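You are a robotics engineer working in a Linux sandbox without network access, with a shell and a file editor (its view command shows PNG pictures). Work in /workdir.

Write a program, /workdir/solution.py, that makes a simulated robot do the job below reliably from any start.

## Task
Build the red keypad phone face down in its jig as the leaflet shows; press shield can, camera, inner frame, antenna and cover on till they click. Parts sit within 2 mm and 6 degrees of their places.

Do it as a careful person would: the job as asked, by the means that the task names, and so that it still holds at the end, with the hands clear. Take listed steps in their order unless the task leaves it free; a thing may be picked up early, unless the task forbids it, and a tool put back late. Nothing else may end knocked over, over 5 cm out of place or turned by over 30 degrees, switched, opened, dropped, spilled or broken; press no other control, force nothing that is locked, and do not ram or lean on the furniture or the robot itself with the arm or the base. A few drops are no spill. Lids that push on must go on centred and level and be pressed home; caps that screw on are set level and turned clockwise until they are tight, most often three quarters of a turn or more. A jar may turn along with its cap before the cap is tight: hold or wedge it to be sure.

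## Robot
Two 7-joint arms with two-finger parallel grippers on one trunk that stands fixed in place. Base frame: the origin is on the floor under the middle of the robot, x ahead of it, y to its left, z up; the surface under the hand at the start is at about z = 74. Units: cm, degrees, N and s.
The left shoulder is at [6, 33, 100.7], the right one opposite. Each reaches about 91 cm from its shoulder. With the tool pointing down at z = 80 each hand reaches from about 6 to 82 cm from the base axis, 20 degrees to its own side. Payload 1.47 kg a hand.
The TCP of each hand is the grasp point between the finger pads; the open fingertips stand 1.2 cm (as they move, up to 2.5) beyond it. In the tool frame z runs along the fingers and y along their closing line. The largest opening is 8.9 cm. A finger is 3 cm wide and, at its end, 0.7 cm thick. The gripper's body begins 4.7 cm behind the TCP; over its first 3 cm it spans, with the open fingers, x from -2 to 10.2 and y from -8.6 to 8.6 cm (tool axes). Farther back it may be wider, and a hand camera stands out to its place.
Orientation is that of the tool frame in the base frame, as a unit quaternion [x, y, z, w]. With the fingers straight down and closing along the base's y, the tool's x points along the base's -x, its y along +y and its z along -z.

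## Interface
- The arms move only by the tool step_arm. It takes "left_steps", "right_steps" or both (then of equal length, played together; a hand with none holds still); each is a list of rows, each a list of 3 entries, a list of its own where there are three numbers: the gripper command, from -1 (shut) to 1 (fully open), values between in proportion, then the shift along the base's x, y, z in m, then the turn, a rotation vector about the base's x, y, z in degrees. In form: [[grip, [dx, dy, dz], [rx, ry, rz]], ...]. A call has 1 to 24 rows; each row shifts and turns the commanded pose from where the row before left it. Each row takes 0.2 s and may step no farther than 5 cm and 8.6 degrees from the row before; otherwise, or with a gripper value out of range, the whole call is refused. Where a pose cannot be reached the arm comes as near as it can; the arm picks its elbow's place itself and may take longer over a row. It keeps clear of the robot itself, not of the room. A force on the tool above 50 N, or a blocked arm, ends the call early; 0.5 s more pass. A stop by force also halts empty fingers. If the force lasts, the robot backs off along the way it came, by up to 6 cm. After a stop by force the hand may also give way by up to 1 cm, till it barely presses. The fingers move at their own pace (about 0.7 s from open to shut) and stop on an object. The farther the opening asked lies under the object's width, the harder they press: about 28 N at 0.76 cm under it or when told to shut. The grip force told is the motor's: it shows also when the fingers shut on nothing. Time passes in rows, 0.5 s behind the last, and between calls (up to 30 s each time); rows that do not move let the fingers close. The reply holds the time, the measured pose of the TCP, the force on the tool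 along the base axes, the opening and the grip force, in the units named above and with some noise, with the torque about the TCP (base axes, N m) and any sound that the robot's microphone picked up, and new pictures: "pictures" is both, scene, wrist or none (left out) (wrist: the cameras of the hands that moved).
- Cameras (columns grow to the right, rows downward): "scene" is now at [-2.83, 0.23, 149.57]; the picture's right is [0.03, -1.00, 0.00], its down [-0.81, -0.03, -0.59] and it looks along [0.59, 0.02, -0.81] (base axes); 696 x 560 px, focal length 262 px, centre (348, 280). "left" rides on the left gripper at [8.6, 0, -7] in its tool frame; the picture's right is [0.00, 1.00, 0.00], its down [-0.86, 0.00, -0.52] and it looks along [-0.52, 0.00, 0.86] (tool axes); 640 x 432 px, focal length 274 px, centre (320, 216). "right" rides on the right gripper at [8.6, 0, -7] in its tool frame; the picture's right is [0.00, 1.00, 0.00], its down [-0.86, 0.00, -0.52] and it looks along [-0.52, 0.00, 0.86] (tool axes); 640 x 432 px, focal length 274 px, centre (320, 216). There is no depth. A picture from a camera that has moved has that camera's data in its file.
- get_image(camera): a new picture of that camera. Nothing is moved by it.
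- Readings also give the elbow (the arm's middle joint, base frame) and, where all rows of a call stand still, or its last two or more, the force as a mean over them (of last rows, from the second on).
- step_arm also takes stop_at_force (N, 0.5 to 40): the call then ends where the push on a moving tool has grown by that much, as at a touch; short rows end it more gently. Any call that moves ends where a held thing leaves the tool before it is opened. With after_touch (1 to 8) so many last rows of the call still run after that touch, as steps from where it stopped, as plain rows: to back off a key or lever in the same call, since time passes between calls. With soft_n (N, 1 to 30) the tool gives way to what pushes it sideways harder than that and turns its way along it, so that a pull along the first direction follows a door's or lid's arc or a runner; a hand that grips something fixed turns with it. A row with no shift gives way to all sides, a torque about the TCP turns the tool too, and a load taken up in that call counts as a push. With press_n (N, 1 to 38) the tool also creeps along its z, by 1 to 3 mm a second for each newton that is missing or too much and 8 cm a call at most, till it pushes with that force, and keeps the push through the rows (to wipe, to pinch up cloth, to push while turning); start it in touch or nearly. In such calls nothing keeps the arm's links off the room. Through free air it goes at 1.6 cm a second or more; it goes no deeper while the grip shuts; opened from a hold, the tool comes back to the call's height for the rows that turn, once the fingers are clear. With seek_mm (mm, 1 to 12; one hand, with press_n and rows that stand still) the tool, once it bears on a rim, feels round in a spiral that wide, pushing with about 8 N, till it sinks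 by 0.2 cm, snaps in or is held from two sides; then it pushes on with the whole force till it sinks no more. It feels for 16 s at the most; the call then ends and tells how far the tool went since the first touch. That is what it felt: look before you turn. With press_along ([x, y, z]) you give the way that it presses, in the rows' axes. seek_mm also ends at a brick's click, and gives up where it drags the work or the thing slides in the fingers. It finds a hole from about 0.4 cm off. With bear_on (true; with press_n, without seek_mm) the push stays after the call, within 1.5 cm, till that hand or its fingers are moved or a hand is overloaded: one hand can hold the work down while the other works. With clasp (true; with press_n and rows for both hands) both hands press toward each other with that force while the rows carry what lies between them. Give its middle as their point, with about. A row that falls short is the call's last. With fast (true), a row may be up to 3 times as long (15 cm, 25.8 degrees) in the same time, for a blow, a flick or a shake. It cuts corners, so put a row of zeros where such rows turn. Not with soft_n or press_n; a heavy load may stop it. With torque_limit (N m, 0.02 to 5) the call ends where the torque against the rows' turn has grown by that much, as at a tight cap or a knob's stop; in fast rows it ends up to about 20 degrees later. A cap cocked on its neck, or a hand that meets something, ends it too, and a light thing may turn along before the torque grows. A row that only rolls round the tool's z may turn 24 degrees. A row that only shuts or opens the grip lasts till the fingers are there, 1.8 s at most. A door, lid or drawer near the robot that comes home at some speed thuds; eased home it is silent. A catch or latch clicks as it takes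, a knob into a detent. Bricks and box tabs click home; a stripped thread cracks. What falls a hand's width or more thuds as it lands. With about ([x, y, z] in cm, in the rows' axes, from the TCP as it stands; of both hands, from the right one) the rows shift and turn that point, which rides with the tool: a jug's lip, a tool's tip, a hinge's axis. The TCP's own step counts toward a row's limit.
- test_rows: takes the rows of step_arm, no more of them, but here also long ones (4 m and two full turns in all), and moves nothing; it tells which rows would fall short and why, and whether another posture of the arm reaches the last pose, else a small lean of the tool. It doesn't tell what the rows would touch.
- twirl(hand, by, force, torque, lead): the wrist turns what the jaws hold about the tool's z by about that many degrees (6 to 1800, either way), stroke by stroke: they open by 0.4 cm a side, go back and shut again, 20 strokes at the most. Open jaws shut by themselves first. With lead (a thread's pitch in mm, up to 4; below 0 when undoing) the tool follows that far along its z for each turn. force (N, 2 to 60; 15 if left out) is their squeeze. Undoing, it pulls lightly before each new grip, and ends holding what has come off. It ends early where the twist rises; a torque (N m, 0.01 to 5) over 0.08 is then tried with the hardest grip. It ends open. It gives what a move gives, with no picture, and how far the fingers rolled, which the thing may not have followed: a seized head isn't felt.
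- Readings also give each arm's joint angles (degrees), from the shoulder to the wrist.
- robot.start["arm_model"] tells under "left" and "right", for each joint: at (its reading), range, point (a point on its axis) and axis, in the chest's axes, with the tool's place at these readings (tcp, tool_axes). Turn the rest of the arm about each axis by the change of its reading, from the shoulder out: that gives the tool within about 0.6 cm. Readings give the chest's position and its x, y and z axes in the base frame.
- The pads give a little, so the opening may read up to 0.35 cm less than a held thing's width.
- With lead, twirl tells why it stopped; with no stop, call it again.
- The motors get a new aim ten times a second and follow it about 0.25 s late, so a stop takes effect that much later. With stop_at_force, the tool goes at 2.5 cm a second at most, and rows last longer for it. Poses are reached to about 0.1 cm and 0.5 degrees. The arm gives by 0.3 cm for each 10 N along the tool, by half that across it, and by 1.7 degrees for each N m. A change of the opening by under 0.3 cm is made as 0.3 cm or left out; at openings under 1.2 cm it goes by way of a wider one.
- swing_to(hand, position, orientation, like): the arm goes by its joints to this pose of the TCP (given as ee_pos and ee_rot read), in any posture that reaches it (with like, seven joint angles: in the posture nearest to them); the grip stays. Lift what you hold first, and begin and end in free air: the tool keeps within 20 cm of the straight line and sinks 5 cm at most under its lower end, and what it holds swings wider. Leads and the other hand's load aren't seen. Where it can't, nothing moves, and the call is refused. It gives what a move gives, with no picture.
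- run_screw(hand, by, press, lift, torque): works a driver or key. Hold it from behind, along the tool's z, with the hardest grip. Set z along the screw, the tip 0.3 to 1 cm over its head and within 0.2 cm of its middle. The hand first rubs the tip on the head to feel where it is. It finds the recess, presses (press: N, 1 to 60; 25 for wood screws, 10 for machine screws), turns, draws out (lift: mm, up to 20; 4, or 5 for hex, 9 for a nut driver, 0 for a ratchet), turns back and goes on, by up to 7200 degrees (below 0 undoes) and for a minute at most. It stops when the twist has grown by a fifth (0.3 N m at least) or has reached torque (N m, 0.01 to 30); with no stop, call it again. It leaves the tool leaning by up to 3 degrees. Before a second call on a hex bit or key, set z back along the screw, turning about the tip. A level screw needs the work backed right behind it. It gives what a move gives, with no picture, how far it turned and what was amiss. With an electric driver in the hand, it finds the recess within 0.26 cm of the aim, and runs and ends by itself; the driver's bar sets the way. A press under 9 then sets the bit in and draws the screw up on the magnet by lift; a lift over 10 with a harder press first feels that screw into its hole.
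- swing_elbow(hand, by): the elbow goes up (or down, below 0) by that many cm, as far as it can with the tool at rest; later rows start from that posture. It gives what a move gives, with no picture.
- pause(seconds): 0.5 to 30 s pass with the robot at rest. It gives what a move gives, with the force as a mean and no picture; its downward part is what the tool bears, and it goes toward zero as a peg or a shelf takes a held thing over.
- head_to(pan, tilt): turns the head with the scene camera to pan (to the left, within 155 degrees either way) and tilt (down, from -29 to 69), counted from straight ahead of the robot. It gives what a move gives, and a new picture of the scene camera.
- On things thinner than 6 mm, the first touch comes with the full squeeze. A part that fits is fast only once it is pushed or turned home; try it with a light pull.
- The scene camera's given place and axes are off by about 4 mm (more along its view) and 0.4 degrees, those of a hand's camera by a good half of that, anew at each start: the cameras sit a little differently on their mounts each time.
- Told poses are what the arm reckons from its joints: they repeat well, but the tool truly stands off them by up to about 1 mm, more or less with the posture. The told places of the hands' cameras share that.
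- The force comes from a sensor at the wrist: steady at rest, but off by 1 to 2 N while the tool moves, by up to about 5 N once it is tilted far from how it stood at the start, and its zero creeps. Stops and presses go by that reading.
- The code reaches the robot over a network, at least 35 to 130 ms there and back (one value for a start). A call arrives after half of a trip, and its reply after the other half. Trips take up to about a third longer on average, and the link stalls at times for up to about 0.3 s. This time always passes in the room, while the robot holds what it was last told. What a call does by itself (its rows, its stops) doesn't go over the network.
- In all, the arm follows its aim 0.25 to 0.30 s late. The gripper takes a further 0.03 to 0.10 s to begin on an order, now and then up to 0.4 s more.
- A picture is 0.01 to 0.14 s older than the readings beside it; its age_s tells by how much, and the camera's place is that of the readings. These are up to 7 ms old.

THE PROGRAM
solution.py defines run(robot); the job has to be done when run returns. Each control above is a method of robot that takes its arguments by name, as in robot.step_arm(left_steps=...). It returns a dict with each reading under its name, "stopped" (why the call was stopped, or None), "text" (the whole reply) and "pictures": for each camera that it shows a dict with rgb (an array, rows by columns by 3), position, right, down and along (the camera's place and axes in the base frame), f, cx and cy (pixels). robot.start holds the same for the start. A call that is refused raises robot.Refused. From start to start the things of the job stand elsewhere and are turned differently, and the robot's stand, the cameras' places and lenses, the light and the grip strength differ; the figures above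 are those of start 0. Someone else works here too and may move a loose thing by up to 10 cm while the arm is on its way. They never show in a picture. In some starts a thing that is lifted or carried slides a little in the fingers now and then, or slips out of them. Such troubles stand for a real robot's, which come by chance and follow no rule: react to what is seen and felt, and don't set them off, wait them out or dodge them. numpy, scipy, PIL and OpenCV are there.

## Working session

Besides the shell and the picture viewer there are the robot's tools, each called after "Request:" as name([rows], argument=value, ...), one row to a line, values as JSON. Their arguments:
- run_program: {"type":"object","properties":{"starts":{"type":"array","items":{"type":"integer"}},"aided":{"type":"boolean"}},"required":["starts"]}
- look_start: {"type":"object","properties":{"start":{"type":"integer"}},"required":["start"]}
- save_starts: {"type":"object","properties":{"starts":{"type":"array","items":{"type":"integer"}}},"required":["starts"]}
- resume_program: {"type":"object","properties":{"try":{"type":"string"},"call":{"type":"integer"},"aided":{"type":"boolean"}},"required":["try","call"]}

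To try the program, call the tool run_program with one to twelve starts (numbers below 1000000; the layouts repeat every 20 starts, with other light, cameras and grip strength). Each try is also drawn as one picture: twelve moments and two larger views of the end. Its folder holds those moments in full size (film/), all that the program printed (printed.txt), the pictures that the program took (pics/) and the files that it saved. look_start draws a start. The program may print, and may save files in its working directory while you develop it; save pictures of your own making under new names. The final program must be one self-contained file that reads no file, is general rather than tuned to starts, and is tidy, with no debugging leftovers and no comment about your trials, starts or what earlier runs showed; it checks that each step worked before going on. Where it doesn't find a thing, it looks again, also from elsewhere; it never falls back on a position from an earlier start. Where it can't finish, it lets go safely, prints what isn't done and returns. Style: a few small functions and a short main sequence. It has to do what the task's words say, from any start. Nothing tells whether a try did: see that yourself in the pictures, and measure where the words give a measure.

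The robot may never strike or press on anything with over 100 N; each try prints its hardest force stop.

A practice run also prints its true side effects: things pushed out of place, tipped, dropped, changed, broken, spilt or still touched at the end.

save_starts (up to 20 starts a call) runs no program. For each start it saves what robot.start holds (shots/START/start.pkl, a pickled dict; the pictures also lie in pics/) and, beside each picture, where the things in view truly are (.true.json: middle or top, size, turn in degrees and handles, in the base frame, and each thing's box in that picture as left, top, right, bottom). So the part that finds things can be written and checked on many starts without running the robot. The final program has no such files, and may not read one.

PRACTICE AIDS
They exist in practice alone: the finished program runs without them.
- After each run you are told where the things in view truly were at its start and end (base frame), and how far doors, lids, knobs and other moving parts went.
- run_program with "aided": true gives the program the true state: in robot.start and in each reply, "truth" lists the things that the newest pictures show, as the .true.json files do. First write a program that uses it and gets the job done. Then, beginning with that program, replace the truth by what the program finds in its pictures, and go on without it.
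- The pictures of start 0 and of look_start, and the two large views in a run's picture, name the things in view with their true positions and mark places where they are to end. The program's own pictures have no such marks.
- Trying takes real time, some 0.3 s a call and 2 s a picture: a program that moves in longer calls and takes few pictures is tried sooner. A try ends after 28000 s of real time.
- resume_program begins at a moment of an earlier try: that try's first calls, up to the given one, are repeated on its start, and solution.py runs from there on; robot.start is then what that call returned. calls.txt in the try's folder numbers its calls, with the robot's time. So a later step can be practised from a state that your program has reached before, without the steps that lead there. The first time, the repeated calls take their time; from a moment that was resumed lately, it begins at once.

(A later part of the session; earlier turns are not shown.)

View /workdir/runs/065_start123/film.png

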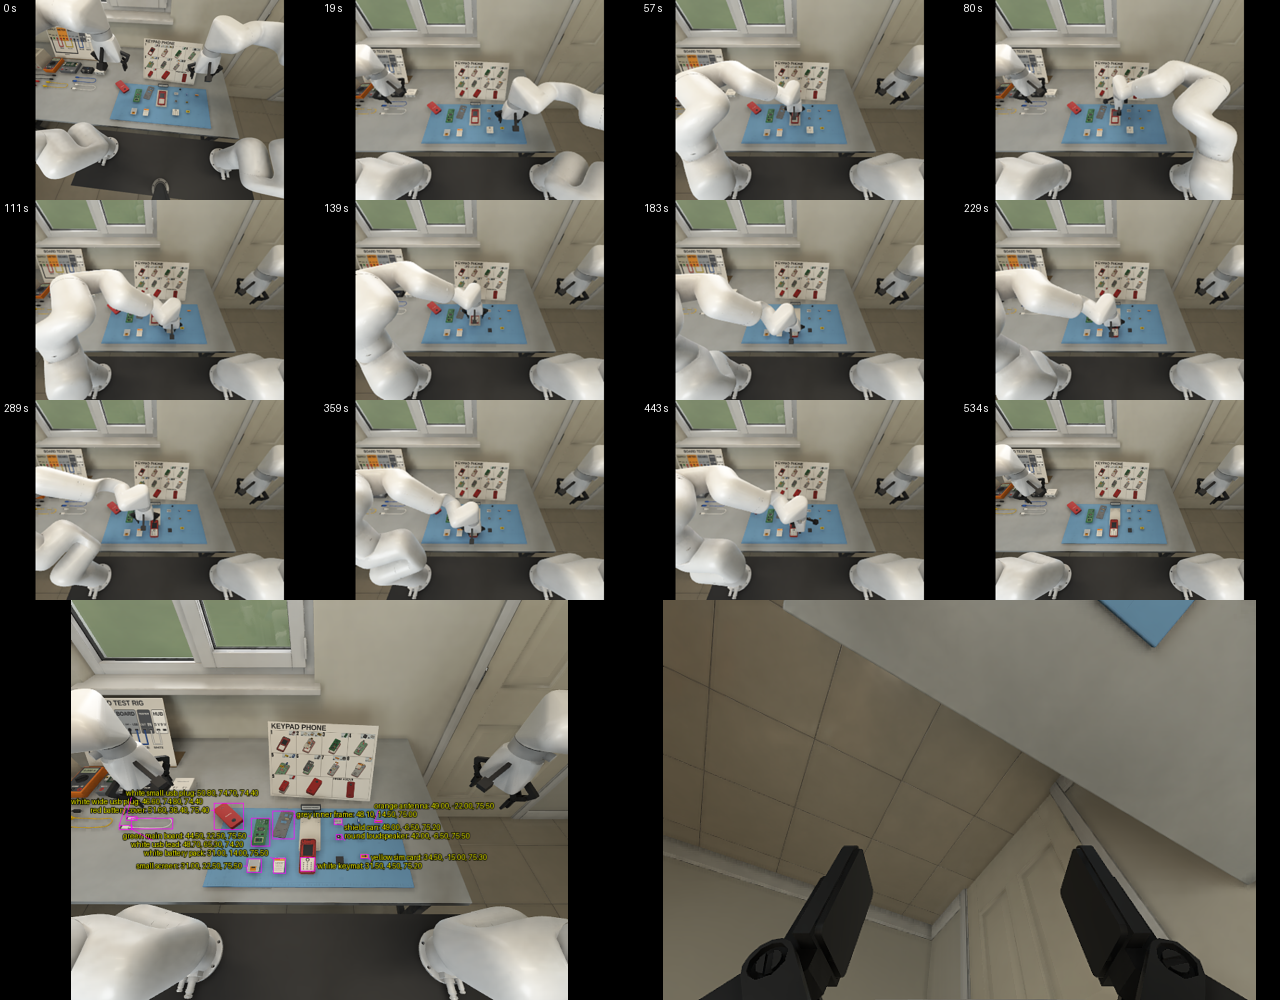

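```bash
cd /workdir; sed -n 460,900p solution.py
```

```text
    def lacks(channels, limit):
        level = image @ np.array(channels, 'f4')
        return np.clip((limit - level / np.median(level)) / 0.15, -1, 1)

    return np.minimum(lacks((-1, 0, 1), 0.63), lacks((1, 1, 1), 0.92)) if on_mat else lacks((1, 1, 1), 0.63)


def fit_block(shape, rough, views, on_mat, scale=20, half=30, span=24):
    """The camera's resting pose whose outline best covers what the views show of it, and how well, up to 1."""
    middle, steps = np.r_[rough[:2, 3], MAT_TOP + 0.3], np.arange(-half - span, half + span + 1) / scale
    points = middle + np.stack(np.meshgrid(steps, steps, [0]), axis=-1)[:, :, 0]
    masks = [camera_mask(view.sample(view.project(points)), on_mat) for view in views]
    results = []
    for place in resting_poses(shape, middle, [MAT_TOP] if on_mat else [TABLE, TABLE + 0.3, MAT_TOP]):
        outlines = [silhouette(shape, place, view.camera[:3, 3], middle, scale, half) for view in views]
        _, score, _, at = cv2.minMaxLoc(sum(cv2.matchTemplate(*pair, cv2.TM_CCORR) for pair in zip(masks, outlines)))
        results.append((score, pose((*(np.array(at) - span) / scale, 0)) @ place, score / np.sum(outlines)))
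    return max(results, key=lambda result: result[0])[1:]


# ---------------------------------------------------------------- a hand

WIDEST, REACH = 8.9, 70
FINGERTIPS = np.array([1.5, 0.7])    # half the size of the shut fingers' end
LEAST_DEPTH = 0.17    # how far the fingertips must reach down an edge for the pads to meet it
FLIP = pose(turn=(0, 180, 0))
POSTURE = [30, -10, -10, 112, -3, 78, -120]


class Trouble(Exception):
    """Something did not go as planned."""


def finger_length(gap):
    """How far the fingertips stand beyond the TCP."""
    return np.interp(gap, (0, 2, 3, 4, 5, 5.6, 7, 8.9), (2.46, 2.55, 2.52, 2.45, 2.33, 2.24, 1.92, 1.25))


class Hand:
    """An arm. Its place is the TCP's pose, with z up the fingers and x away from the camera."""

    def __init__(self, robot, side):
        self.robot, self.side = robot, side
        self.sign = 1 if side == 'left' else -1
        self.mount, self.opening, self.held_width = np.eye(4), WIDEST, 0
        self.phone, self.heard = None, ''
        self.read(robot.start)

    def read(self, reply):
        turn = Rotation.from_quat(reply[self.side + '_ee_rot']).as_rotvec(degrees=True)
        self.place = pose(reply[self.side + '_ee_pos'], turn) @ FLIP
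        self.gap = reply[self.side + '_finger_gap']
        self.heard += ' '.join(line for line in reply.get('text', '').splitlines() if line.startswith('heard'))
        if self.gap < self.held_width - 0.3:
            self.held_width = 0
            raise Trouble('it slipped out of the fingers')
        return reply

    def stretch(self, place):
        """How far a place lies from the shoulder, seen from above."""
        return np.hypot(place[0, 3] - 6, place[1, 3] - 33 * self.sign)

    def strain(self, place):
        """How far the wrist has to turn for a place: very much, where it would meet its stop."""
        yaw = self.sign * self.terms(place)[3]
        inward = np.degrees(np.arctan2(33 - self.sign * place[1, 3], place[0, 3] - 6))
        return abs(yaw) + 1000 * (yaw < min(-inward - 10, -15))

    def terms(self, place):
        """Position, yaw within the wrist's range, and lean."""
        yaw = self.sign * ((self.sign * yaw_of(place) + 70) % 360 - 70)
        return np.r_[place[:3, 3], yaw, turn_of(flat((0, 0, 0), -yaw) @ place)]

    def rows(self, targets, stride):
        """Rows that lead from the present place through the targets."""
        rows, before = [], self.place
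        for target in targets:
            one, other = self.terms(before), self.terms(target)
            count = 1 + int(max(np.linalg.norm((other - one)[:3]) / stride, np.linalg.norm((other - one)[3:]) / 8))
            for terms in np.linspace(one, other, count + 1)[1:]:
                place = flat(terms[:3], terms[3]) @ pose(turn=terms[4:])
                rows.append([2 * self.opening / WIDEST - 1, list((place - before)[:3, 3] / 100),
                             list(turn_of(place @ inv(before)))])
                before = place
        return rows

    def move(self, *targets, stride=4.0, rest=1, **options):
        rows = self.rows(list(targets) + [targets[-1]] * rest, stride)
        for first in range(0, len(rows), 24):
            reply = self.read(self.robot.step_arm(**{self.side + '_steps': rows[first:first + 24]}, **options))
            if reply['stopped']:
                break
        return reply

    def swing(self, target):
        """Goes by the joints, which brings the arm into its usual posture."""
        self.move(at_least(self.place, TABLE + 18))
        quaternion = Rotation.from_matrix((target @ FLIP)[:3, :3]).as_quat()
        try:
            self.read(self.robot.swing_to(hand=self.side, position=list(target[:3, 3]), orientation=list(quaternion),
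                                          like=POSTURE))
        except self.robot.Refused as refusal:
            raise Trouble('the arm found no way there') from refusal

    def park(self):
        self.swing(flat((42, 48 * self.sign, TABLE + 26), 60 * self.sign))

    def travel(self, target):
        """Goes up, across and down to the target."""
        level = max(TABLE + 6.8, target[2, 3])
        self.move(at_least(self.place, level), at_least(target, level), target)
        if not self.is_at(target):
            self.swing(at_least(target, TABLE + 18))
            self.move(target)
        if not self.is_at(target):
            raise Trouble('the hand could not get there')

    def is_at(self, target):
        miss = inv(target) @ self.place
        return np.linalg.norm(miss[:3, 3]) < 0.6 and np.linalg.norm(turn_of(miss)) < 3

    def settle(self, target, within=0.02, tries=10):
        """Lands on the target again and again, until it is hit that closely."""
        self.move(target)
        for attempt in range(tries):
            if np.abs((target - self.place)[:3, 3] / (1, 1, 2)).max() <= within * (1 + attempt / tries):
                break
            self.move(raised(target, 0.3), target)

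    def lower(self, target):
        """Goes slowly down to the target, and tells whether it touched something on the way."""
        return bool(self.move(target, stride=0.2, stop_at_force=2.5)['stopped'])

    def feel(self, by=1.8):
        """Goes down till it bears lightly on something, and tells how high the fingertips are then."""
        if not self.lower(raised(self.place, -by)):
            raise Trouble('nothing was felt under the fingers')
        self.move(self.place, rest=3, press_n=4)
        return self.tip_height()

    def press(self, force):
        """Pushes down while it gives way sideways."""
        self.move(self.place, rest=7, press_n=force, soft_n=1)

    def tip_height(self):
        return self.place[2, 3] - finger_length(self.gap)

    def grip(self, opening):
        self.opening, self.held_width = np.clip(opening, 0, WIDEST), 0
        return self.move(self.place)

    def squeeze(self, width):
        """Shuts the jaws in small steps, since fast fingers ride up on a low edge."""
        for opening in np.arange(self.opening, width - 0.3, -0.31)[1:]:
            self.grip(opening)
        self.grip(width - 0.8)

    def lift(self, width, slack=0.0):
        """Takes hold of a thing that is so wide, or up to slack wider, and lifts it."""
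        self.squeeze(width)
        if not width - 0.35 < self.gap < width + slack + 0.35:
            raise Trouble('the fingers missed it')
        self.held_width = self.gap
        self.move(raised(self.place, 1.5), stride=0.8)

    def let_go(self, slack=0.6):
        """Sets down what it still holds, and rises."""
        if self.held_width:
            self.held_width = 0
            self.lower(raised(self.place, TABLE + 1 - self.place[2, 3]))
        self.grip(self.gap + slack)
        self.move(raised(self.place, 1.5), stride=0.7)

    def look(self):
        """A view from the hand's camera, in which the fingers block the sight."""
        picture = self.move(self.place, rest=0, pictures='wrist')['pictures'][self.side]
        tip, half = finger_length(self.gap), self.gap / 2
        blinds = [(self.place, np.array([-3, -9, 4.5]), np.array([3, 9, 20]))]
        for side in (self.place, self.place @ flat((0, 0, 0), 180)):
            blinds += [(side, np.array([-1.6, half - 0.1, -tip - 0.1]), np.array([1.6, half + 0.9, 3])),
                       (side, np.array([-1.6, half, 1.5 - tip]), np.array([1.6, half + 1.6, 6])),
                       (side, np.array([-1.8, half - 1, 4 - tip]), np.array([1.8, 9, 6]))]
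        return View(picture, self.mount, blinds, self.place)

    def stereo(self, above, farthest):
        """Views from beside a place, where x stays under farthest, and from the place itself."""
        sides = [above @ pose((x, y * self.sign, 0)) for x in (4.5, 0, -4) for y in (5, -5)]
        side = min(sides, key=lambda place: max(0, self.stretch(place) - REACH, place[0, 3] - farthest))
        views = []
        if not self.held_width:
            self.opening = WIDEST
        for place in (side, above):
            self.travel(place)
            views.append(self.look())
        return views


# ---------------------------------------------------------------- the leaflet


class Step:
    """A part's top goes to seat in the frame of its base. The jaws take it turned by turn,
    off its middle by offset, and with their tips depth under its top."""

    def __init__(self, name, base, seat, depth, turn=0, offset=(0, 0), clicks=False):
        self.name, self.shape, self.base, self.seat, self.clicks = name, SHAPES[name], base, seat, clicks
        self.depth, self.turn, self.offset = depth, turn, offset


STEPS = [Step('keymat', 'shell', (-2.9, 0, 0.27), 0.45),
         Step('screen', 'shell', (2.1, 0, 0.32), 0.45, turn=90),
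         Step('earpiece', 'shell', (5.22, 0, 0.39), 0.42),
         Step('main board', 'shell', (0, 0, 0.52), 0.48),
         Step('shield can', 'main board', (-3.8, 0, 0.3), 0.42, clicks=True),
         Step('camera', 'main board', (4.1, 0, 0.59), 0.44, clicks=True),
         Step('sim card', 'main board', (0.8, 0, 0.07), 0.45),
         Step('motor', 'main board', (3.9, -1.7, 0.61), 0.45, turn=90, offset=(0, -0.6)),
         Step('inner frame', 'main board', (0, 0, 0.49), 0.42, clicks=True),
         Step('antenna', 'inner frame', (5.36, -0.36, 0.46), 0.45, clicks=True),
         Step('loudspeaker', 'inner frame', (-4.4, 0.4, 0.45), 0.42),
         Step('battery', 'inner frame', (-0.03, 0, 0.52), 0.42),
         Step('cover', 'inner frame', (0, 0, 0.73), 0.8, clicks=True)]


# ---------------------------------------------------------------- the work place

MAT_MIDDLE, MAT_SIZE = np.array([-4, 0]), np.array([32, 68])    # in the phone's frame
JIG_WIDTH, JIG_TOP = 7.8, 75.5
SURVEYS = ([(-10, 19), (5, 19), (-10, -19), (5, -19)],
           [(-14, 5), (-3, 31), (9, 10), (-14, -5), (-3, -31), (9, -10)])


class Bench:
    """The two hands, the mat, where the parts lay at first, and where those in the phone now sit."""

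    def __init__(self, robot):
        self.robot, self.hands, self.active = robot, (Hand(robot, 'left'), Hand(robot, 'right')), None
        self.seats, self.drawn_from, self.bad_places = {'shell': np.eye(4)}, None, []

    def take_stock(self):
        for hand in self.hands:
            hand.park()
        self.mat = look_for_mat(self.robot)
        self.views = self.first_views = self.survey(SURVEYS[0])
        self.stands = {name: place for name, shape in SHAPES.items() if name != 'camera'
                       for place in self.candidates(shape, self.views)[:1]}

    def use(self, hand):
        """Gets the other hand out of the way."""
        if self.active not in (None, hand):
            self.active.park()
        self.active = hand
        return hand

    def hand_for(self, *places):
        return self.use(min(self.hands, key=lambda hand: max(hand.stretch(place) for place in places)))

    def seat_of(self, step):
        return self.active.phone @ self.seats[step.base] @ flat(step.seat)

    def survey(self, spots):
        views = []
        for x, y in spots:
            hand = self.use(self.hands[y < 0])
            hand.opening = WIDEST
            hand.travel(flat((min(self.mat[0] + x, 62), self.mat[1] + y, TABLE + 19)))
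            views.append(hand.look())
        return views

    def candidates(self, shape, views):
        """Where the views may show the part. One without a print is not sought where other parts have lain,
        for it looks much like their prints and stands."""
        def is_stand(place):
            return any((np.abs(inv(stand) @ place)[:2, 3] < SHAPES[name].size / 2 + 0.3).all()
                       for name, stand in self.stands.items() if name != 'shell' or 'camera' not in self.seats)

        return [place for place in sightings(shape, views, TABLE + 1.0 - shape.low[2])
                if shape.tones.any() or not is_stand(place)]

    def search(self, shape):
        """Places to look at for a part: from new views, then from elsewhere."""
        for spots in SURVEYS:
            yield from self.candidates(shape, self.survey(spots))[:2]

    def stereo(self, above):
        self.views = self.active.stereo(above, farthest=self.mat[0] + 14)
        return self.views


def look_for_mat(robot):
    for pan, tilt in ((0, 50), (0, 38), (25, 50), (-25, 50)):
        middle = find_mat(View(robot.head_to(pan=pan, tilt=tilt)['pictures']['scene']))
        if middle is not None:
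            return middle
    raise Trouble('the mat was not found')


def calibrate(bench, hand, shell):
    """Measures the empty shell with this hand, and with it how the camera sits on the hand."""
    shape, play, views = SHAPES['shell'], (0.2, 0.2, 0.2, 0.3, 0.3, 0.3), []
    bench.use(hand)
    for x, y, yaw in ((0, 4, 0), (0, -4, 0), (4, 0, 0), (3, 3, 90), (-3, 3, 90)):
        hand.travel(flat(shell[:3, 3] + (x, y * hand.sign, 5.5), yaw * hand.sign))
        views.append(hand.look())
    shell = fit(shape, shell, views, (0.5, 0.5, 0.3, 0, 0, 3), play, span=16)[0]
    hand.opening = 4.6
    hand.travel(raised(shell, 4.2))
    shell[2, 3] = hand.feel(2.5) - shape.high[2]
    hand.move(raised(hand.place, 2))
    for span in (14, 6, 3, 0):
        shell, share, change = fit(shape, shell, views, (0.5, 0.5, 0, 0, 0, 3), play, span)
        hand.mount = hand.mount @ change
        for view in views:
            view.camera = view.told @ hand.mount
    hand.phone, hand.opening = shell, WIDEST
    return share > 0.6


def slide_board(bench, shell, to_x):
    """Takes the jig by its near end and slides the whole job board along x. Returns where the shell is then."""
    hand, near_end = bench.hand_for(shell), shell @ pose((-5.5, 0, 0))
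    grasp = flat((*near_end[:2, 3], MAT_TOP + 0.15 + finger_length(JIG_WIDTH)), yaw_of(shell))
    hand.opening = WIDEST
    hand.travel(raised(grasp, 2))
    hand.lower(grasp)
    hand.squeeze(JIG_WIDTH)
    for _ in range(4):
        if not hand.move(raised(hand.place, 0.1), pose((to_x - shell[0, 3], 0, 0.2)) @ grasp,
                         stride=0.3, stop_at_force=35)['stopped']:
            break
    moved = hand.place @ inv(grasp) @ shell
    hand.let_go(slack=1.1)
    return flat((*moved[:2, 3], shell[2, 3]), yaw_of(moved))


def find_phone(bench):
    """Measures the shell with both hands. If the farther one cannot reach it, the job board is first drawn near."""
    bench.take_stock()
    for shell in chain(bench.candidates(SHAPES['shell'], bench.views)[:2], bench.search(SHAPES['shell'])):
        near, far = sorted(bench.hands, key=lambda hand: hand.stretch(shell))
        if not calibrate(bench, near, shell):
            continue
        too_far = far.stretch(near.phone) - 65
        if too_far > 3:
            bench.drawn_from = near.phone[0, 3]
            shell = slide_board(bench, near.phone, bench.drawn_from - too_far)
            bench.take_stock()
            calibrate(bench, near, shell)
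        if calibrate(bench, far, near.phone):
            return
    raise Trouble('the shell was not found')


# ---------------------------------------------------------------- picking a part up


def width_of(step):
    return step.shape.size[0 if step.turn else 1]


def grasp_for(bench, step, part):
    """One of the part's poses that look the same and the hand's pose in its frame: those that suit the wrist."""
    hand, seat = bench.active, bench.seat_of(step)
    height = finger_length(width_of(step)) - step.depth
    ways = [(part @ flat((0, 0, 0), turn), flat((*step.offset, height), step.turn + flip))
            for turn in range(0, 360, step.shape.symmetry or 10) for flip in (0, 180)]
    return min(ways, key=lambda way: 1.1 * hand.strain(way[0] @ way[1]) + hand.strain(seat @ way[1]))


def pick(bench, step, part):
    """Takes the part, after letting it find its middle between the jaws. Returns its pose in the hand."""
    hand, width = bench.active, width_of(step)
    if tilt_of(part) > 15:
        raise Trouble('it does not lie level')
    part, grasp = grasp_for(bench, step, part)
    hand.opening = width + 0.7
    hand.travel(raised(part @ grasp, 1.5))
    if hand.lower(part @ grasp):
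        hand.settle(raised(at_least(part @ grasp, hand.place[2, 3]), 0.08), within=0.03, tries=3)
        hand.lower(part @ grasp)
    else:
        hand.settle(part @ grasp, within=0.03, tries=5)
    if hand.tip_height() > part[2, 3] - LEAST_DEPTH:
        raise Trouble('something is in the way of the fingers')
    held = inv(hand.place) @ part
    hand.squeeze(width)
    hand.grip(width + 0.4)
    hand.lift(width)
    return held


def fit_loose(shape, start, views):
    """The pose of a loose part at whatever height and either way round, and the share of edges that agree.
    If it does not seem to lie level, it is tried leaning to every side."""
    def best(starts, span, tilt):
        spread = (0.5, 0.5, 0.5, tilt, tilt, 5 * bool(shape.symmetry))
        return max((fit(shape, start, views, spread, span=span)[:2] for start in starts), key=lambda result: result[1])

    def both_ways(place):
        return [place @ flat((0, 0, 0), turn) for turn in (0, 180)[:1 + (shape.symmetry == 360)]]

    tilt = 4 * (shape.size.max() > 8)
    level = best(both_ways(best([raised(start, z) for z in (-0.4, 0.3)], 10, tilt)[0]), 2, tilt)
    if level[1] > 0.8:
        return level
    pitch, roll = np.minimum(np.degrees(1 / shape.size), 13)
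    leans = [(0, 0, 0)] + [turn for k in (-2, -1, 1, 2) for turn in ((k * roll, 0, 0), (0, k * pitch, 0))]
    leaning = best([place for lean in leans for place in both_ways(start @ pose(turn=lean))], 12, 8)
    for _ in range(2):
        leaning = best(both_ways(leaning[0]), 4, 8)
    return max(level, (leaning[0], leaning[1] - 0.08), key=lambda result: result[1])


def measure(bench, step, rough):
    """Looks closely at a loose part, and follows it if it has been moved. Returns its pose or None.
    A camera that has tumbled, or lies at the mat's edge, is first stood up."""
    shape = step.shape
    for _ in range(6):
        hand = bench.hand_for(rough, bench.seat_of(step))
        above = raised(np.matmul(*grasp_for(bench, step, rough)), 3)
        views = bench.stereo(flat(above[:3, 3]) if step.name == 'camera' else above)
        near = [place for place in bench.candidates(step.shape, views) if apart(place, rough) < 14]
        start = next((place for place in near if apart(place, rough) < 2), rough)
        if step.name == 'camera' and not is_over_jig(hand.phone, start):
            on_mat = way_off_mat(hand.phone, start)[0] < -1.8
            block, share = fit_block(shape, start, views, on_mat)
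            if on_mat and tilt_of(block) < 10:
                start = block
            elif share > 0.5 and (not on_mat or fit_loose(shape, start, views)[1] < 0.63):
                rough = stand_up(bench, step, block, on_mat)
                continue
        part, share = fit_loose(shape, start, views)
        if share > (0.7 if shape is SHAPES['motor'] else 0.57) and tilt_of(part) < 50:
            return part
        if not near or apart(near[0], rough) < 2:
            break
        rough = near[0]
    return None


def find(bench, step, guesses):
```

```bash
cd /workdir; sed -n 900,1360p solution.py
```

```text
def find(bench, step, guesses):
    """The part's pose: at one of the guesses, somewhere else, or after turning it the right way up."""
    views = bench.views
    for rough in chain(guesses[:2], bench.search(step.shape)):
        part = measure(bench, step, rough)
        if part is not None and is_upside_down(bench, step, part):
            return turn_up(bench, step, tumbled(step)[0], part @ flat((0, 0, -step.shape.low[2]), 90))
        if part is not None:
            return part
    views = views + bench.survey(SURVEYS[0])
    for lying in tumbled(step) if step.name in TUMBLERS else ():
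        for rough in bench.candidates(lying.shape, views)[:1]:
            part = measure(bench, lying, rough)
            if part is not None:
                return turn_up(bench, step, lying, part)
    raise Trouble('it was not found')


# ---------------------------------------------------------------- parts that lie badly

TUMBLERS = ('earpiece', 'shield can', 'motor', 'antenna', 'loudspeaker')
SOCKET = (4.1, 0.45, 0.3)    # where the jaws can take the main board's camera socket


def way_off_mat(phone, place):
    """How far a place lies beyond the mat's nearest edge, and the yaw that points out over that edge."""
    at = (inv(phone) @ place)[:2, 3] - MAT_MIDDLE
    axis = np.argmax(np.abs(at) - MAT_SIZE / 2)
    return abs(at[axis]) - MAT_SIZE[axis] / 2, yaw_of(phone) + 90 * axis + 180 * (at[axis] < 0)


def is_over_jig(phone, place):
    return (np.abs(inv(phone) @ place)[:2, 3] < (7.5, JIG_WIDTH / 2)).all()


def times_at(place, places):
    return sum(apart(place, other) < 1.2 for other in places)


def crowding(views, place, width):
    """How little bare mat there is under the fingers that take a thing of this width, from 0 to 1."""
    return max(clutter(views, place @ pose((0, y * (width / 2 + 0.8), 0)), (1.7, 0.5)) for y in (-1, 1))


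def free_spot(bench, step, part):
    """A place on the mat in front of the jig with room for the part and the fingers."""
    def cost(spot):
        return round(10 * clutter(views, spot, shape.size / 2 + 0.1) + clutter(views, spot, shape.size / 2 + 1.8)
                     + 3 * crowding(views, spot @ flat((0, 0, 0), step.turn), width_of(step))
                     + times_at(spot, bench.bad_places), 2)

    phone, shape = bench.active.phone, step.shape
    views = [view.behind([(shape, part)]) for view in bench.stereo(flat(phone[:3, 3] + (-14, 0, 10)))]
    return min((flat((*(phone @ pose((x, y, 0)))[:2, 3], MAT_TOP - shape.low[2]))
                for x in (-13.8, -11, -17) for y in sorted(np.arange(-6, 6.1, 1.5), key=abs)), key=cost)


def lay_down(hand, held, spot, turn):
    """Carries the part to the spot with the hand turned so, and sets it down."""
    target = pose(spot[:3, 3] - apply(turn, held[:3, 3])) @ turn
    hand.travel(raised(target, 5))
    hand.move(raised(target, 2.5))
    hand.let_go(slack=1.0)
    return spot


def stand_up(bench, step, camera, on_mat):
    """Takes the camera with a corner of the fingers and sets it down at a free spot, which it returns.
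    One that lies on the mat is tipped back onto its base on the way."""
    hand, middle = bench.active, flat(apply(camera, np.array([0, 0, -0.15])))
    spot = free_spot(bench, step, camera)
    yaw = np.degrees(np.arctan2(camera[1, 2], camera[0, 2])) if on_mat else way_off_mat(hand.phone, camera)[1]
    grasp = middle @ flat((0, 0, finger_length(1.2) - 0.3), yaw + 180) @ pose((-0.8, 0, 0))
    tip_it = on_mat and (inv(hand.phone) @ camera)[0, 3] < 5
    if not tip_it:
        grasp = min(grasp, grasp @ flat((0, 0, 0), 180), key=hand.strain)
    hand.opening = 2.6
    hand.travel(raised(grasp, 2))
    if hand.lower(grasp):
        hand.move(raised(hand.place, 0.08))
    held = inv(hand.place) @ middle
    hand.lift(0.85, slack=0.85)
    turn = flat((0, 0, 0), 90 * hand.sign) @ pose(turn=(0, 62, 0)) if tip_it else np.eye(4)
    return lay_down(hand, held, spot, turn)


def shove(hand, shape, part, path):
    """Pushes a part along a path of poses that point ahead. Returns where the part should be then.
    It uses the narrow side of the shut fingertips, whose edge is sharp enough for a card."""
    edge = apply(inv(path[0]) @ part, shape.points[shape.index == 0])
    rear = min(edge[np.abs(edge[:, 1]) < FINGERTIPS[1] + 0.2], key=lambda point: point[0])
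    position = (rear[0] - FINGERTIPS[0] - 0.5, 0, rear[2] + finger_length(0) - 0.4)
    behind = min((flat(position, flip) for flip in (0, 180)),
                 key=lambda behind: hand.strain(path[0] @ behind) + hand.strain(path[-1] @ behind))
    hand.opening = 0
    hand.travel(raised(path[0] @ behind, 3.6))
    touched, push = hand.lower(path[0] @ behind), {'stop_at_force': 4}
    height = (hand.place - path[0] @ behind)[2, 3]
    if touched and shape.is_thin:
        hand.move(hand.place, rest=3, press_n=2)
        push = {'stop_at_force': 20, 'press_n': 2}
    elif touched:
        hand.move(raised(hand.place, 0.1))
    if height < 0.5:
        targets = [at_least(place @ pose((0.4, 0, 0)) @ behind, hand.place[2, 3]) for place in path]
        hand.move(*targets, stride=0.2, **push)
    moved = hand.place @ inv(behind) @ pose((-0.4, 0, 0)) @ inv(path[0]) @ part
    hand.move(raised(hand.place, 1.5), stride=0.7)
    return moved


def ways_out(shape, part, views):
    """Short paths that may free a part, the best first: downhill, towards bare mat, with room for the fingers."""
    def hindrance(way):
        long, wide = np.abs(apply(inv(way) @ part, shape.points)[:, :2]).max(axis=0)
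        ahead = clutter(views, way @ pose((long + 1.5, 0, 0)), (1.5, wide))
        return ahead + clutter(views, way @ pose((-long - 2, 0, 0)), FINGERTIPS) - 6 * way[:3, 0] @ part[:3, 2]

    ways = [flat(part[:3, 3], yaw_of(part) + turn) for turn in range(0, 360, 45)]
    return [[way, way @ pose((2.5, 0, 0))] for way in sorted(ways, key=hindrance)]


def arc(at, heading, length, turn):
    """Places and headings along an arc, as complex numbers."""
    count = 1 + int(abs(length) / 0.38)
    headings = heading * np.exp(1j * np.radians(turn) * np.arange(count + 1) / count)
    return np.array([at + (np.cumsum(headings) - heading) * length / count, headings])


def routes(at, heading):
    """Ways for a card to the mat's edges: some way sideways, then lengthwise and turning square to the edge.
    Places are counted from the mat's middle."""
    for shift, end, way in product(range(-20, 21), (1j, -1j), (0, -90)):
        sideways = arc(at, heading * np.sign(shift), abs(shift), 0)[:, :99 * abs(shift)]
        turn = -np.angle(heading, deg=True) % 90 + way
        bent = arc(at + shift * heading, heading * end, abs(turn) / 9, turn)
        place, ahead = bent[:, -1]
        to_go = np.abs((ahead.real, ahead.imag)) @ MAT_SIZE / 2 - 0.2 - (place / ahead).real
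        if to_go > 0 and all(abs(at.real) < MAT_SIZE[0] / 2 and abs(at.imag) < MAT_SIZE[1] / 2 for at in bent[0]):
            yield sideways, np.c_[bent, arc(place, ahead, to_go, 0)]


def next_push(bench, shape, card):
    """The first stretch of the shortest route that leaves room for the card and the fingers behind it."""
    middle = flat(apply(bench.active.phone, np.r_[MAT_MIDDLE, 0]), yaw_of(bench.active.phone))
    views = [view.behind([(shape, card)]) for view in bench.views + bench.first_views]
    bare = ~is_taken(views, grid_on_mat(middle, MAT_SIZE / 2 - 0.5))
    room = cv2.distanceTransform(bare.astype('u1'), cv2.DIST_L2, 5) / 4

    def poses(leg):
        return [middle @ flat((at.real, at.imag, 0), np.angle(heading, deg=True)) for at, heading in leg.T]

    def tightness(leg, long, wide):
        sections = ((long, wide), (-long, wide), (-long - 3.2, FINGERTIPS[1]))
        outline = [x + 1j * y * half for x, half in sections for y in (-1, 0, 1)]
        spots = (leg[0] + np.outer(outline, leg[1])).ravel()
        cells = np.array([spots.imag, spots.real]) * 4 + np.array(room.shape)[:, None] // 2
        return (np.maximum(0.7 - map_coordinates(room, cells, order=1, mode='nearest'), 0) ** 3).sum()

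    def cost(route):
        sideways, lengthwise = route
        stretch = min(hand.stretch(*poses(lengthwise[:, -1:])) for hand in bench.hands)
        return (200 * (tightness(sideways, *shape.size / 2) + tightness(lengthwise, *shape.size[::-1] / 2))
                + (sideways.size + lengthwise.size) / 5 + 5 * sideways.any() + 10 * max(0, stretch - REACH + 3))

    here = inv(middle) @ card
    best = min(routes(complex(*here[:2, 3]), np.exp(1j * np.radians(yaw_of(here)))), key=cost)
    return poses(best[0 if best[0].any() else 1][:, :32])


def slide_out(bench, step, card):
    """Pushes the card till one end stands out over the mat's edge. Returns its pose, and where the jaws can take it."""
    shape = step.shape
    for _ in range(7):
        beyond, outward = way_off_mat(bench.active.phone, card)
        askew = (outward - yaw_of(card)) % 180 - 90
        if beyond > -0.55 and abs(askew) < 25:
            return card, flat(card[:3, 3], outward - askew) @ pose((1.75 - beyond, 0, 0))
        card = find(bench, step, [shove(bench.active, shape, card, next_push(bench, shape, card))])
    raise Trouble('it could not be pushed to the edge of the mat')


def meets_jig(phone, place, width):
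    """Whether the fingers that take a thing of this width would come down on the jig."""
    corners = [place @ pose((x, y * (width / 2 + 1.1), 0)) for x in (-1.55, 1.55) for y in (-1, 1)]
    return place[2, 3] < JIG_TOP + LEAST_DEPTH and any(is_over_jig(phone, corner) for corner in corners)


def rough_grasps(phone, shape, part, views):
    """Ways to take a part that lies anyhow: the middle between the edges that the jaws meet, and the width there.
    Those with bare mat under the fingers and with both edges at one height come first."""
    ways = []
    for turn in range(0, 180, 90 if shape.symmetry else 30):
        long, wide = shape.size[::-1] if turn == 90 else shape.size
        turned = part @ flat((0, 0, 0), turn)
        across = turned[:3, 1]
        yaw, roll = np.degrees((np.arctan2(-across[0], across[1]), np.arcsin(across[2])))
        farthest, count = (long / 2 + 0.8, 15) if shape.is_thin else (max(long / 2 - 0.5, 1.2), 5)
        for along in np.linspace(-farthest, farthest, count):
            height = part[2, 3] + max(turned[2, 0] * np.clip((along - 1.2, along + 1.2), -long / 2, long / 2))
            place = flat((*(turned @ pose((along, 0, 0)))[:2, 3], height), yaw) @ pose(turn=(roll, 0, 0))
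            cost = (crowding(views, place, wide) + meets_jig(phone, place, wide) + abs(roll) / 50
                    + 0.06 * abs(along) / farthest - 0.1 * min(height - MAT_TOP, 0.6))
            if wide < WIDEST - 0.7 and abs(roll) < 28 and (height > MAT_TOP + LEAST_DEPTH or not shape.is_thin):
                ways.append((cost, place, wide))
    return [way[1:] for way in sorted(ways, key=lambda way: way[0])]


def rescue(bench, step, part, home):
    """Takes a dropped part wherever the fingers can reach down beside it, and sets it down at a spot that it returns.
    Where they cannot, or have tried in vain, it is pushed on a little, each time in another way.
    Main board and SIM card are too thin to be pinched off the mat, so they go back on their stands at home."""
    shape, views, in_vain = step.shape, bench.views, times_at(part, bench.bad_places)
    bench.bad_places.append(part)
    if in_vain % 2:
        ways = []
    elif step.name == 'main board':
        ways = [(part @ flat(SOCKET, 90), 1.45)]
    elif step.name == 'sim card' and part[2, 3] < MAT_TOP + 0.25 and tilt_of(part) < 6:
        part, beside = slide_out(bench, step, part)
        ways = [(beside, shape.size[0])]
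    else:
        ways = rough_grasps(bench.active.phone, shape, part, views)[in_vain // 2:][:5]
    hand, spot = bench.active, home if shape.is_thin or not ways else free_spot(bench, step, part)
    for place, width in ways:
        grasp = min((place @ flat((0, 0, finger_length(width)), flip) for flip in (0, 180)), key=hand.strain)
        hand.opening = width + 0.7
        hand.travel(raised(grasp, 2.5))
        hand.move(grasp @ pose((0, 0, 1.2)), grasp @ pose((0, 0, 0.8)))
        hand.lower(grasp @ pose((0, 0, -0.55)))
        if (inv(grasp) @ hand.place)[2, 3] < -LEAST_DEPTH - (0.05 if in_vain < 2 else -0.02):
            held = inv(hand.place) @ part
            hand.lift(width)
            turns = [flat((0, 0, 0), yaw_of(spot) - yaw_of(held) + flip) for flip in (0, 180)]
            return lay_down(hand, held, spot, min(turns, key=lambda turn: hand.strain(pose(spot[:3, 3]) @ turn)))
    shove(hand, shape, part, ways_out(shape, part, views)[in_vain // 2 % 8])
    raise Trouble('the fingers could not get hold of it')


def is_upside_down(bench, step, part):
    """The hollow shield can shows its holes from within as well, but then they lie flat on the mat."""
    return step.name == 'shield can' and way_off_mat(bench.active.phone, part)[0] < -1 and part[2, 3] < MAT_TOP + 0.15


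def tumbled(step):
    """The step as it is for a small part that lies with its length along x: on its back, and on its flank."""
    (short, long), high, colour = sorted(step.shape.size), -step.shape.low[2], step.shape.patches[0][1]
    back, flank = copy.copy(step), copy.copy(step)
    outline = box(0, 0, long, short, 0.1) if step.shape.symmetry else disc(0, 0, long)
    back.shape = Shape(patch(outline, colour, 0, high), symmetry=step.shape.symmetry and 180)
    flank.shape = Shape(patch(box(0, 0, long, high), colour, 0, short), symmetry=180)
    back.turn = flank.turn = 90
    return back, flank


def roll_over(hand, shape, part):
    """Gives a part that lies along x a quarter turn: a corner of the fingers takes it as the hand
    leans far over, and sets it down as the hand leans back."""
    def corner_at(x, z, lean):
        return (flat((*part[:2, 3], MAT_TOP), 90 * hand.sign) @ pose((x, 0, z), (0, lean, 0))
                @ pose((-FINGERTIPS[0], 0, finger_length(shape.size[0]))))

    hand.opening = shape.size[0] + 1.2
    hand.travel(corner_at(-0.2, 2.5, 60))
    hand.lower(corner_at(-0.2, -0.3, 60))
    hand.move(raised(hand.place, 0.05))
    hand.lift(shape.size[0], slack=0.3)
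    hand.travel(corner_at(-shape.low[2] / 2, 3.3, -31))
    hand.let_go(slack=1.2)


def turn_up(bench, step, lying, part):
    """Rolls a part that has tumbled over at a free spot until its top shows. Returns its pose."""
    spot, hand = rescue(bench, lying, part, part), bench.active
    for _ in range(4):
        roll_over(bench.use(hand), lying.shape, spot)
        part = measure(bench, step, spot)
        if part is not None and not is_upside_down(bench, step, part):
            return part
    raise Trouble('it could not be turned the right way up')


# ---------------------------------------------------------------- putting it in

RIM = 0.22    # the height of the ribs round a seat


def measure_base(bench, step, views):
    """Measures what the part goes onto again, if the views show enough of it."""
    hand, names = bench.active, list(bench.seats)
    above = [(SHAPES[name], hand.phone @ bench.seats[name]) for name in names[names.index(step.base) + 1:]]
    views = [view.behind(above) for view in views]
    base, share, _ = fit(SHAPES[step.base], hand.phone @ bench.seats[step.base], views, (0.2, 0.2, 0, 0, 0, 1), span=4)
    if share > 0.55:
        hand.phone = base @ inv(bench.seats[step.base])


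def aim(bench, step, held):
    """Measures part and seat in the same pictures. Returns the hand's pose that brings them together."""
    shape = step.shape
    views = bench.stereo(raised(bench.seat_of(step) @ inv(held), 2.6))
    tilt = 2 if shape.size.max() > 4 else 0.7
    spread = (0.15, 0.15, 0.015, tilt, tilt, 1 * bool(shape.symmetry))
    seen, share, _ = fit(shape, held, [views[-1].from_hand()], spread, span=6)
    if share > 0.45:
        held = seen
    measure_base(bench, step, [view.behind([(shape, view.hand @ held)]) for view in views])
    return bench.seat_of(step) @ inv(held)


def put(hand, step, target):
    """Lowers the part till it or the fingers touch, and lets go.
    The narrow motor would topple off its socket's rim, so it is felt in while it is held."""
    hand.settle(raised(target, 1.1))
    hand.held_width = 0
    hand.feel()
    height = hand.place[2, 3] - target[2, 3]
    if step.name == 'motor' and height > 0.13:
        hand.move(hand.place, rest=3, press_n=8, seek_mm=3)
    elif height > 0.18:
        hand.settle(raised(target, height + 0.06))
    else:
        hand.move(raised(hand.place, 0.03))
    hand.let_go(slack=0.4)


def inspect(bench, step):
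    """The part's pose in the frame of its seat. It may lie level or hang on the seat's rim by any side."""
    shape, seat = step.shape, bench.seat_of(step)
    views = bench.stereo(raised(seat, 5))
    pitch, roll = np.degrees(RIM / shape.size)
    starts = [raised(seat, 0.03), raised(seat, RIM)]
    starts += [seat @ pose((0, 0, RIM / 2 + shape.low[2]), turn) @ pose((0, 0, -shape.low[2]))
               for turn in ((roll, 0, 0), (-roll, 0, 0), (0, pitch, 0), (0, -pitch, 0))]
    spread = (0.3, 0.3, 0.12, max(2, roll / 4), max(2, pitch / 4), 4 * bool(shape.symmetry))
    part, share, _ = max((fit(shape, start, views, spread, span=8) for start in starts),
                         key=lambda result: result[1] - 0.004 * tilt_of(result[0]))
    if step.name not in ('inner frame', 'cover'):
        measure_base(bench, step, [view.behind([(shape, part)]) for view in views])
    if share < 0.45:
        raise Trouble('it was not seen in its place')
    return inv(bench.seat_of(step)) @ part


def touch_top(bench, step, off, spot=(0, 0)):
    """Sets the shut fingertips on the part, and tells how far it stands above its seat there."""
    hand, seat, crest = bench.active, bench.seat_of(step), step.shape.crest
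    hand.opening = 0
    top = flat(apply(seat @ off, np.r_[spot, crest]) + (0, 0, finger_length(0)))
    hand.move(raised(hand.place, 1), raised(top, 2), raised(top, 0.6), rest=2)
    return hand.feel() - crest - seat[2, 3]


def stroke(bench, step, off, in_vain):
    """Draws the part with the fingertips to its seat and on towards where it dips in.
    After strokes that were in vain it is drawn harder and by its high end, and then also in other directions."""
    hand, shape = bench.active, step.shape
    rise = off[2, :2] * shape.size
    if in_vain and np.linalg.norm(rise) > 0.1:
        touch_top(bench, step, off, np.maximum(shape.size / 2 + 0.3 - FINGERTIPS, 0) * rise / np.linalg.norm(rise))
    way = -(apply(off, np.array([0, 0, shape.low[2]]))[:2] + 0.5 * rise)
    way = flat((0, 0, 0), (0, 0, 90, -90, 180)[in_vain % 5])[:3, :2] @ way * (1 + 0.25 / np.linalg.norm(way))
    force = 4 if shape.is_thin else 4 + 4 * min(in_vain, 2)
    hand.move(pose(way) @ hand.place @ flat((0, 0, 0), -yaw_of(off)), stride=0.05, rest=2, press_n=force)


def press_home(hand):
    """Presses straight down, harder and harder, and tells whether the part was heard to click and to stay."""
    def has_clicked():
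        return hand.heard.rfind('snap') > hand.heard.rfind('pop')

    for force in (10, 20, 28, 35):
        if not has_clicked():
            hand.press(force)
    hand.press(4)
    return has_clicked()


def seat(bench, step):
    """Strokes the part until it looks and feels seated, and presses it on if it has to click."""
    hand, before, in_vain = bench.active, None, 0
    for strokes in range(10):
        off = inspect(bench, step)
        height = touch_top(bench, step, off)
        if height < -0.15:
            raise Trouble('it was not felt in its place')
        highest, farthest = (0.18, 0.4) if step.clicks else (0.06, 0.25)
        done = height < highest + min(0.01 * strokes, 0.02) and apart(off, np.eye(4)) < farthest
        if done and step.clicks:
            done = press_home(hand) or (strokes > 0 and height < 0.05)
            height = hand.tip_height() - step.shape.crest - bench.seat_of(step)[2, 3]
        if not done:
            in_vain = in_vain + 1 if before is not None and apart(off, before) < 0.12 else 0
            stroke(bench, step, off, in_vain)
        hand.move(raised(hand.place, 1.5), stride=0.7)
        if done:
            hand.phone = raised(hand.phone, np.clip(height / 2, -0.015, 0.015))
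            return
        before = off
    raise Trouble('it did not go into its seat')


def lies_at_seat(bench, step, part):
    off = inv(bench.seat_of(step)) @ grasp_for(bench, step, part)[0]
    return np.linalg.norm(off[:2, 3]) < 0.4 and abs(yaw_of(off)) < 8


def install(bench, step):
    """Fetches a part and seats it. After a mishap it looks for the part again, first under the hand."""
    views, places, bench.bad_places = bench.first_views, [], []
    for hand in bench.hands:
        hand.heard = ''
    for _ in range(12):
        try:
            part = find(bench, step, bench.candidates(step.shape, views))
            again = times_at(part, places)
            places.append(part)
            if again % 2 or not lies_at_seat(bench, step, part):
                if tilt_of(part) > 6 or apart(part, places[0]) > 1 or again > 1:
                    part = find(bench, step, [rescue(bench, step, part, home=places[0])])
                put(bench.active, step, aim(bench, step, pick(bench, step, part)))
            seat(bench, step)
            bench.seats[step.name] = bench.seats[step.base] @ flat(step.seat)
            return
        except Trouble as trouble:
            print(f'{step.name}: {trouble}')
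            bench.active.let_go()
            views = bench.stereo(flat((*bench.active.place[:2, 3], TABLE + 12)))
    raise Trouble('it could not be put in')


def leave(bench):
    """Lets go, slides the job board back if it was drawn near, and takes the hands away."""
    for hand in bench.hands:
        hand.let_go()
    if bench.drawn_from:
        slide_board(bench, bench.active.phone, bench.drawn_from)
    for hand in bench.hands:
        hand.park()


def run(robot):
    bench, to_do = Bench(robot), list(STEPS)
    try:
        find_phone(bench)
        while to_do:
            install(bench, to_do[0])
            to_do.pop(0)
        print('The phone is built.')
    except (Trouble, robot.Refused) as trouble:
        print(f'Stopped at the {to_do[0].name}: {trouble}. Not put in:', ', '.join(step.name for step in to_do))
    try:
        leave(bench)
    except (Trouble, robot.Refused) as trouble:
        print(f'The work place could not be left tidy: {trouble}')
```

```bash
cd /workdir; cat > mont.py <<'E'
import sys,cv2,numpy as np,glob
d=sys.argv[1]; out=sys.argv[2]; ids=sys.argv[3:]
ims=[]
for i in ids:
    f=sorted(glob.glob(f'{d}/pics/{int(i):03d}_*.png'))[0]
    im=cv2.resize(cv2.imread(f),(480,324)); cv2.putText(im,f.split('/')[-1],(5,18),0,0.6,(0,255,255),2); ims.append(im)
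while len(ims)%4: ims.append(ims[0]*0)
cv2.imwrite(out,np.vstack([np.hstack(ims[i:i+4]) for i in range(0,len(ims),4)]))
E
python mont.py runs/065_start123 v/m1.png 52 54 65 67 84 90 92 94 97 99 102 120 122 131 134 136; sed -n 60,175p runs/065_start123/calls.txt | tr '\n' ';'; cat runs/065_start123/pics/084_left.json; ls runs/065_start123/film
```

```text
60 116.3 s step_arm;61 117.6 s step_arm;62 118.6 s step_arm;63 119.7 s step_arm;64 120.7 s step_arm;65 121.9 s step_arm;66 124.2 s step_arm;67 125.0 s step_arm;68 126.4 s step_arm;69 127.6 s step_arm;70 129.2 s step_arm;71 131.1 s step_arm;72 131.9 s step_arm;73 133.5 s step_arm;74 134.4 s step_arm;75 136.4 s step_arm;76 137.3 s step_arm;77 138.9 s step_arm;78 139.7 s step_arm;79 143.9 s step_arm;80 144.7 s step_arm;81 146.4 s step_arm;82 147.2 s step_arm;83 151.5 s step_arm;84 152.7 s step_arm;85 155.0 s step_arm;86 156.0 s step_arm;87 157.0 s step_arm;88 158.5 s step_arm;89 164.3 s step_arm;90 165.6 s step_arm;91 167.4 s step_arm;92 168.4 s step_arm;93 170.7 s step_arm;94 171.9 s step_arm;95 173.4 s step_arm;96 177.0 s step_arm;97 177.8 s step_arm;98 179.5 s step_arm;99 180.3 s step_arm;100 183.5 s step_arm;101 185.7 s step_arm;102 186.7 s step_arm;103 187.8 s step_arm;104 189.1 s step_arm;105 190.5 s step_arm;106 192.3 s step_arm;107 193.2 s step_arm;108 194.8 s step_arm;109 195.7 s step_arm;110 197.8 s step_arm;111 198.7 s step_arm;112 200.4 s step_arm;113 201.2 s step_arm;114 204.9 s step_arm;115 205.8 s step_arm;116 207.4 s step_arm;117 208.3 s step_arm;118 210.6 s step_arm;119 211.9 s step_arm;120 213.7 s step_arm;121 215.2 s step_arm;122 216.4 s step_arm;123 218.3 s step_arm;124 219.8 s step_arm;125 221.0 s step_arm;126 222.9 s step_arm;127 224.3 s step_arm;128 225.5 s step_arm;129 227.6 s step_arm;130 229.0 s step_arm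;131 230.3 s step_arm;132 232.2 s step_arm;133 234.7 s step_arm;134 239.1 s step_arm;135 242.9 s step_arm;136 244.4 s step_arm;137 245.6 s step_arm;138 247.1 s step_arm;139 251.1 s step_arm;140 251.9 s step_arm;141 253.6 s step_arm;142 254.4 s step_arm;143 256.5 s step_arm;144 257.3 s step_arm;145 259.0 s step_arm;146 259.8 s step_arm;147 264.3 s step_arm;148 268.4 s step_arm;149 269.4 s step_arm;150 270.8 s step_arm;151 272.1 s step_arm;152 273.5 s step_arm;153 276.1 s step_arm;154 277.0 s step_arm;155 278.6 s step_arm;156 279.5 s step_arm;157 281.3 s step_arm;158 282.2 s step_arm;159 283.8 s step_arm;160 284.8 s step_arm;161 288.8 s step_arm;162 289.6 s step_arm;163 291.3 s step_arm;164 292.1 s step_arm;165 294.4 s step_arm;166 295.7 s step_arm;167 297.9 s step_arm;168 299.3 s step_arm;169 300.3 s step_arm;170 301.6 s step_arm;171 302.8 s step_arm;172 304.4 s step_arm;173 305.9 s step_arm;174 307.7 s step_arm;175 308.6 s step_arm;{"position": [37.06, 9.01, 87.19], "right": [-0.0008, 1.0, -0.0019], "down": [0.8592, 0.0017, 0.5117], "along": [0.5117, -0.0014, -0.8592], "f": 274.1, "cx": 320.0, "cy": 216.0, "age_s": 0.044}00_0s.png
01_19s.png
02_57s.png
03_80s.png
04_111s.png
05_139s.png
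06_183s.png
07_229s.png
08_289s.png
09_359s.png
10_443s.png
11_534s.png
```

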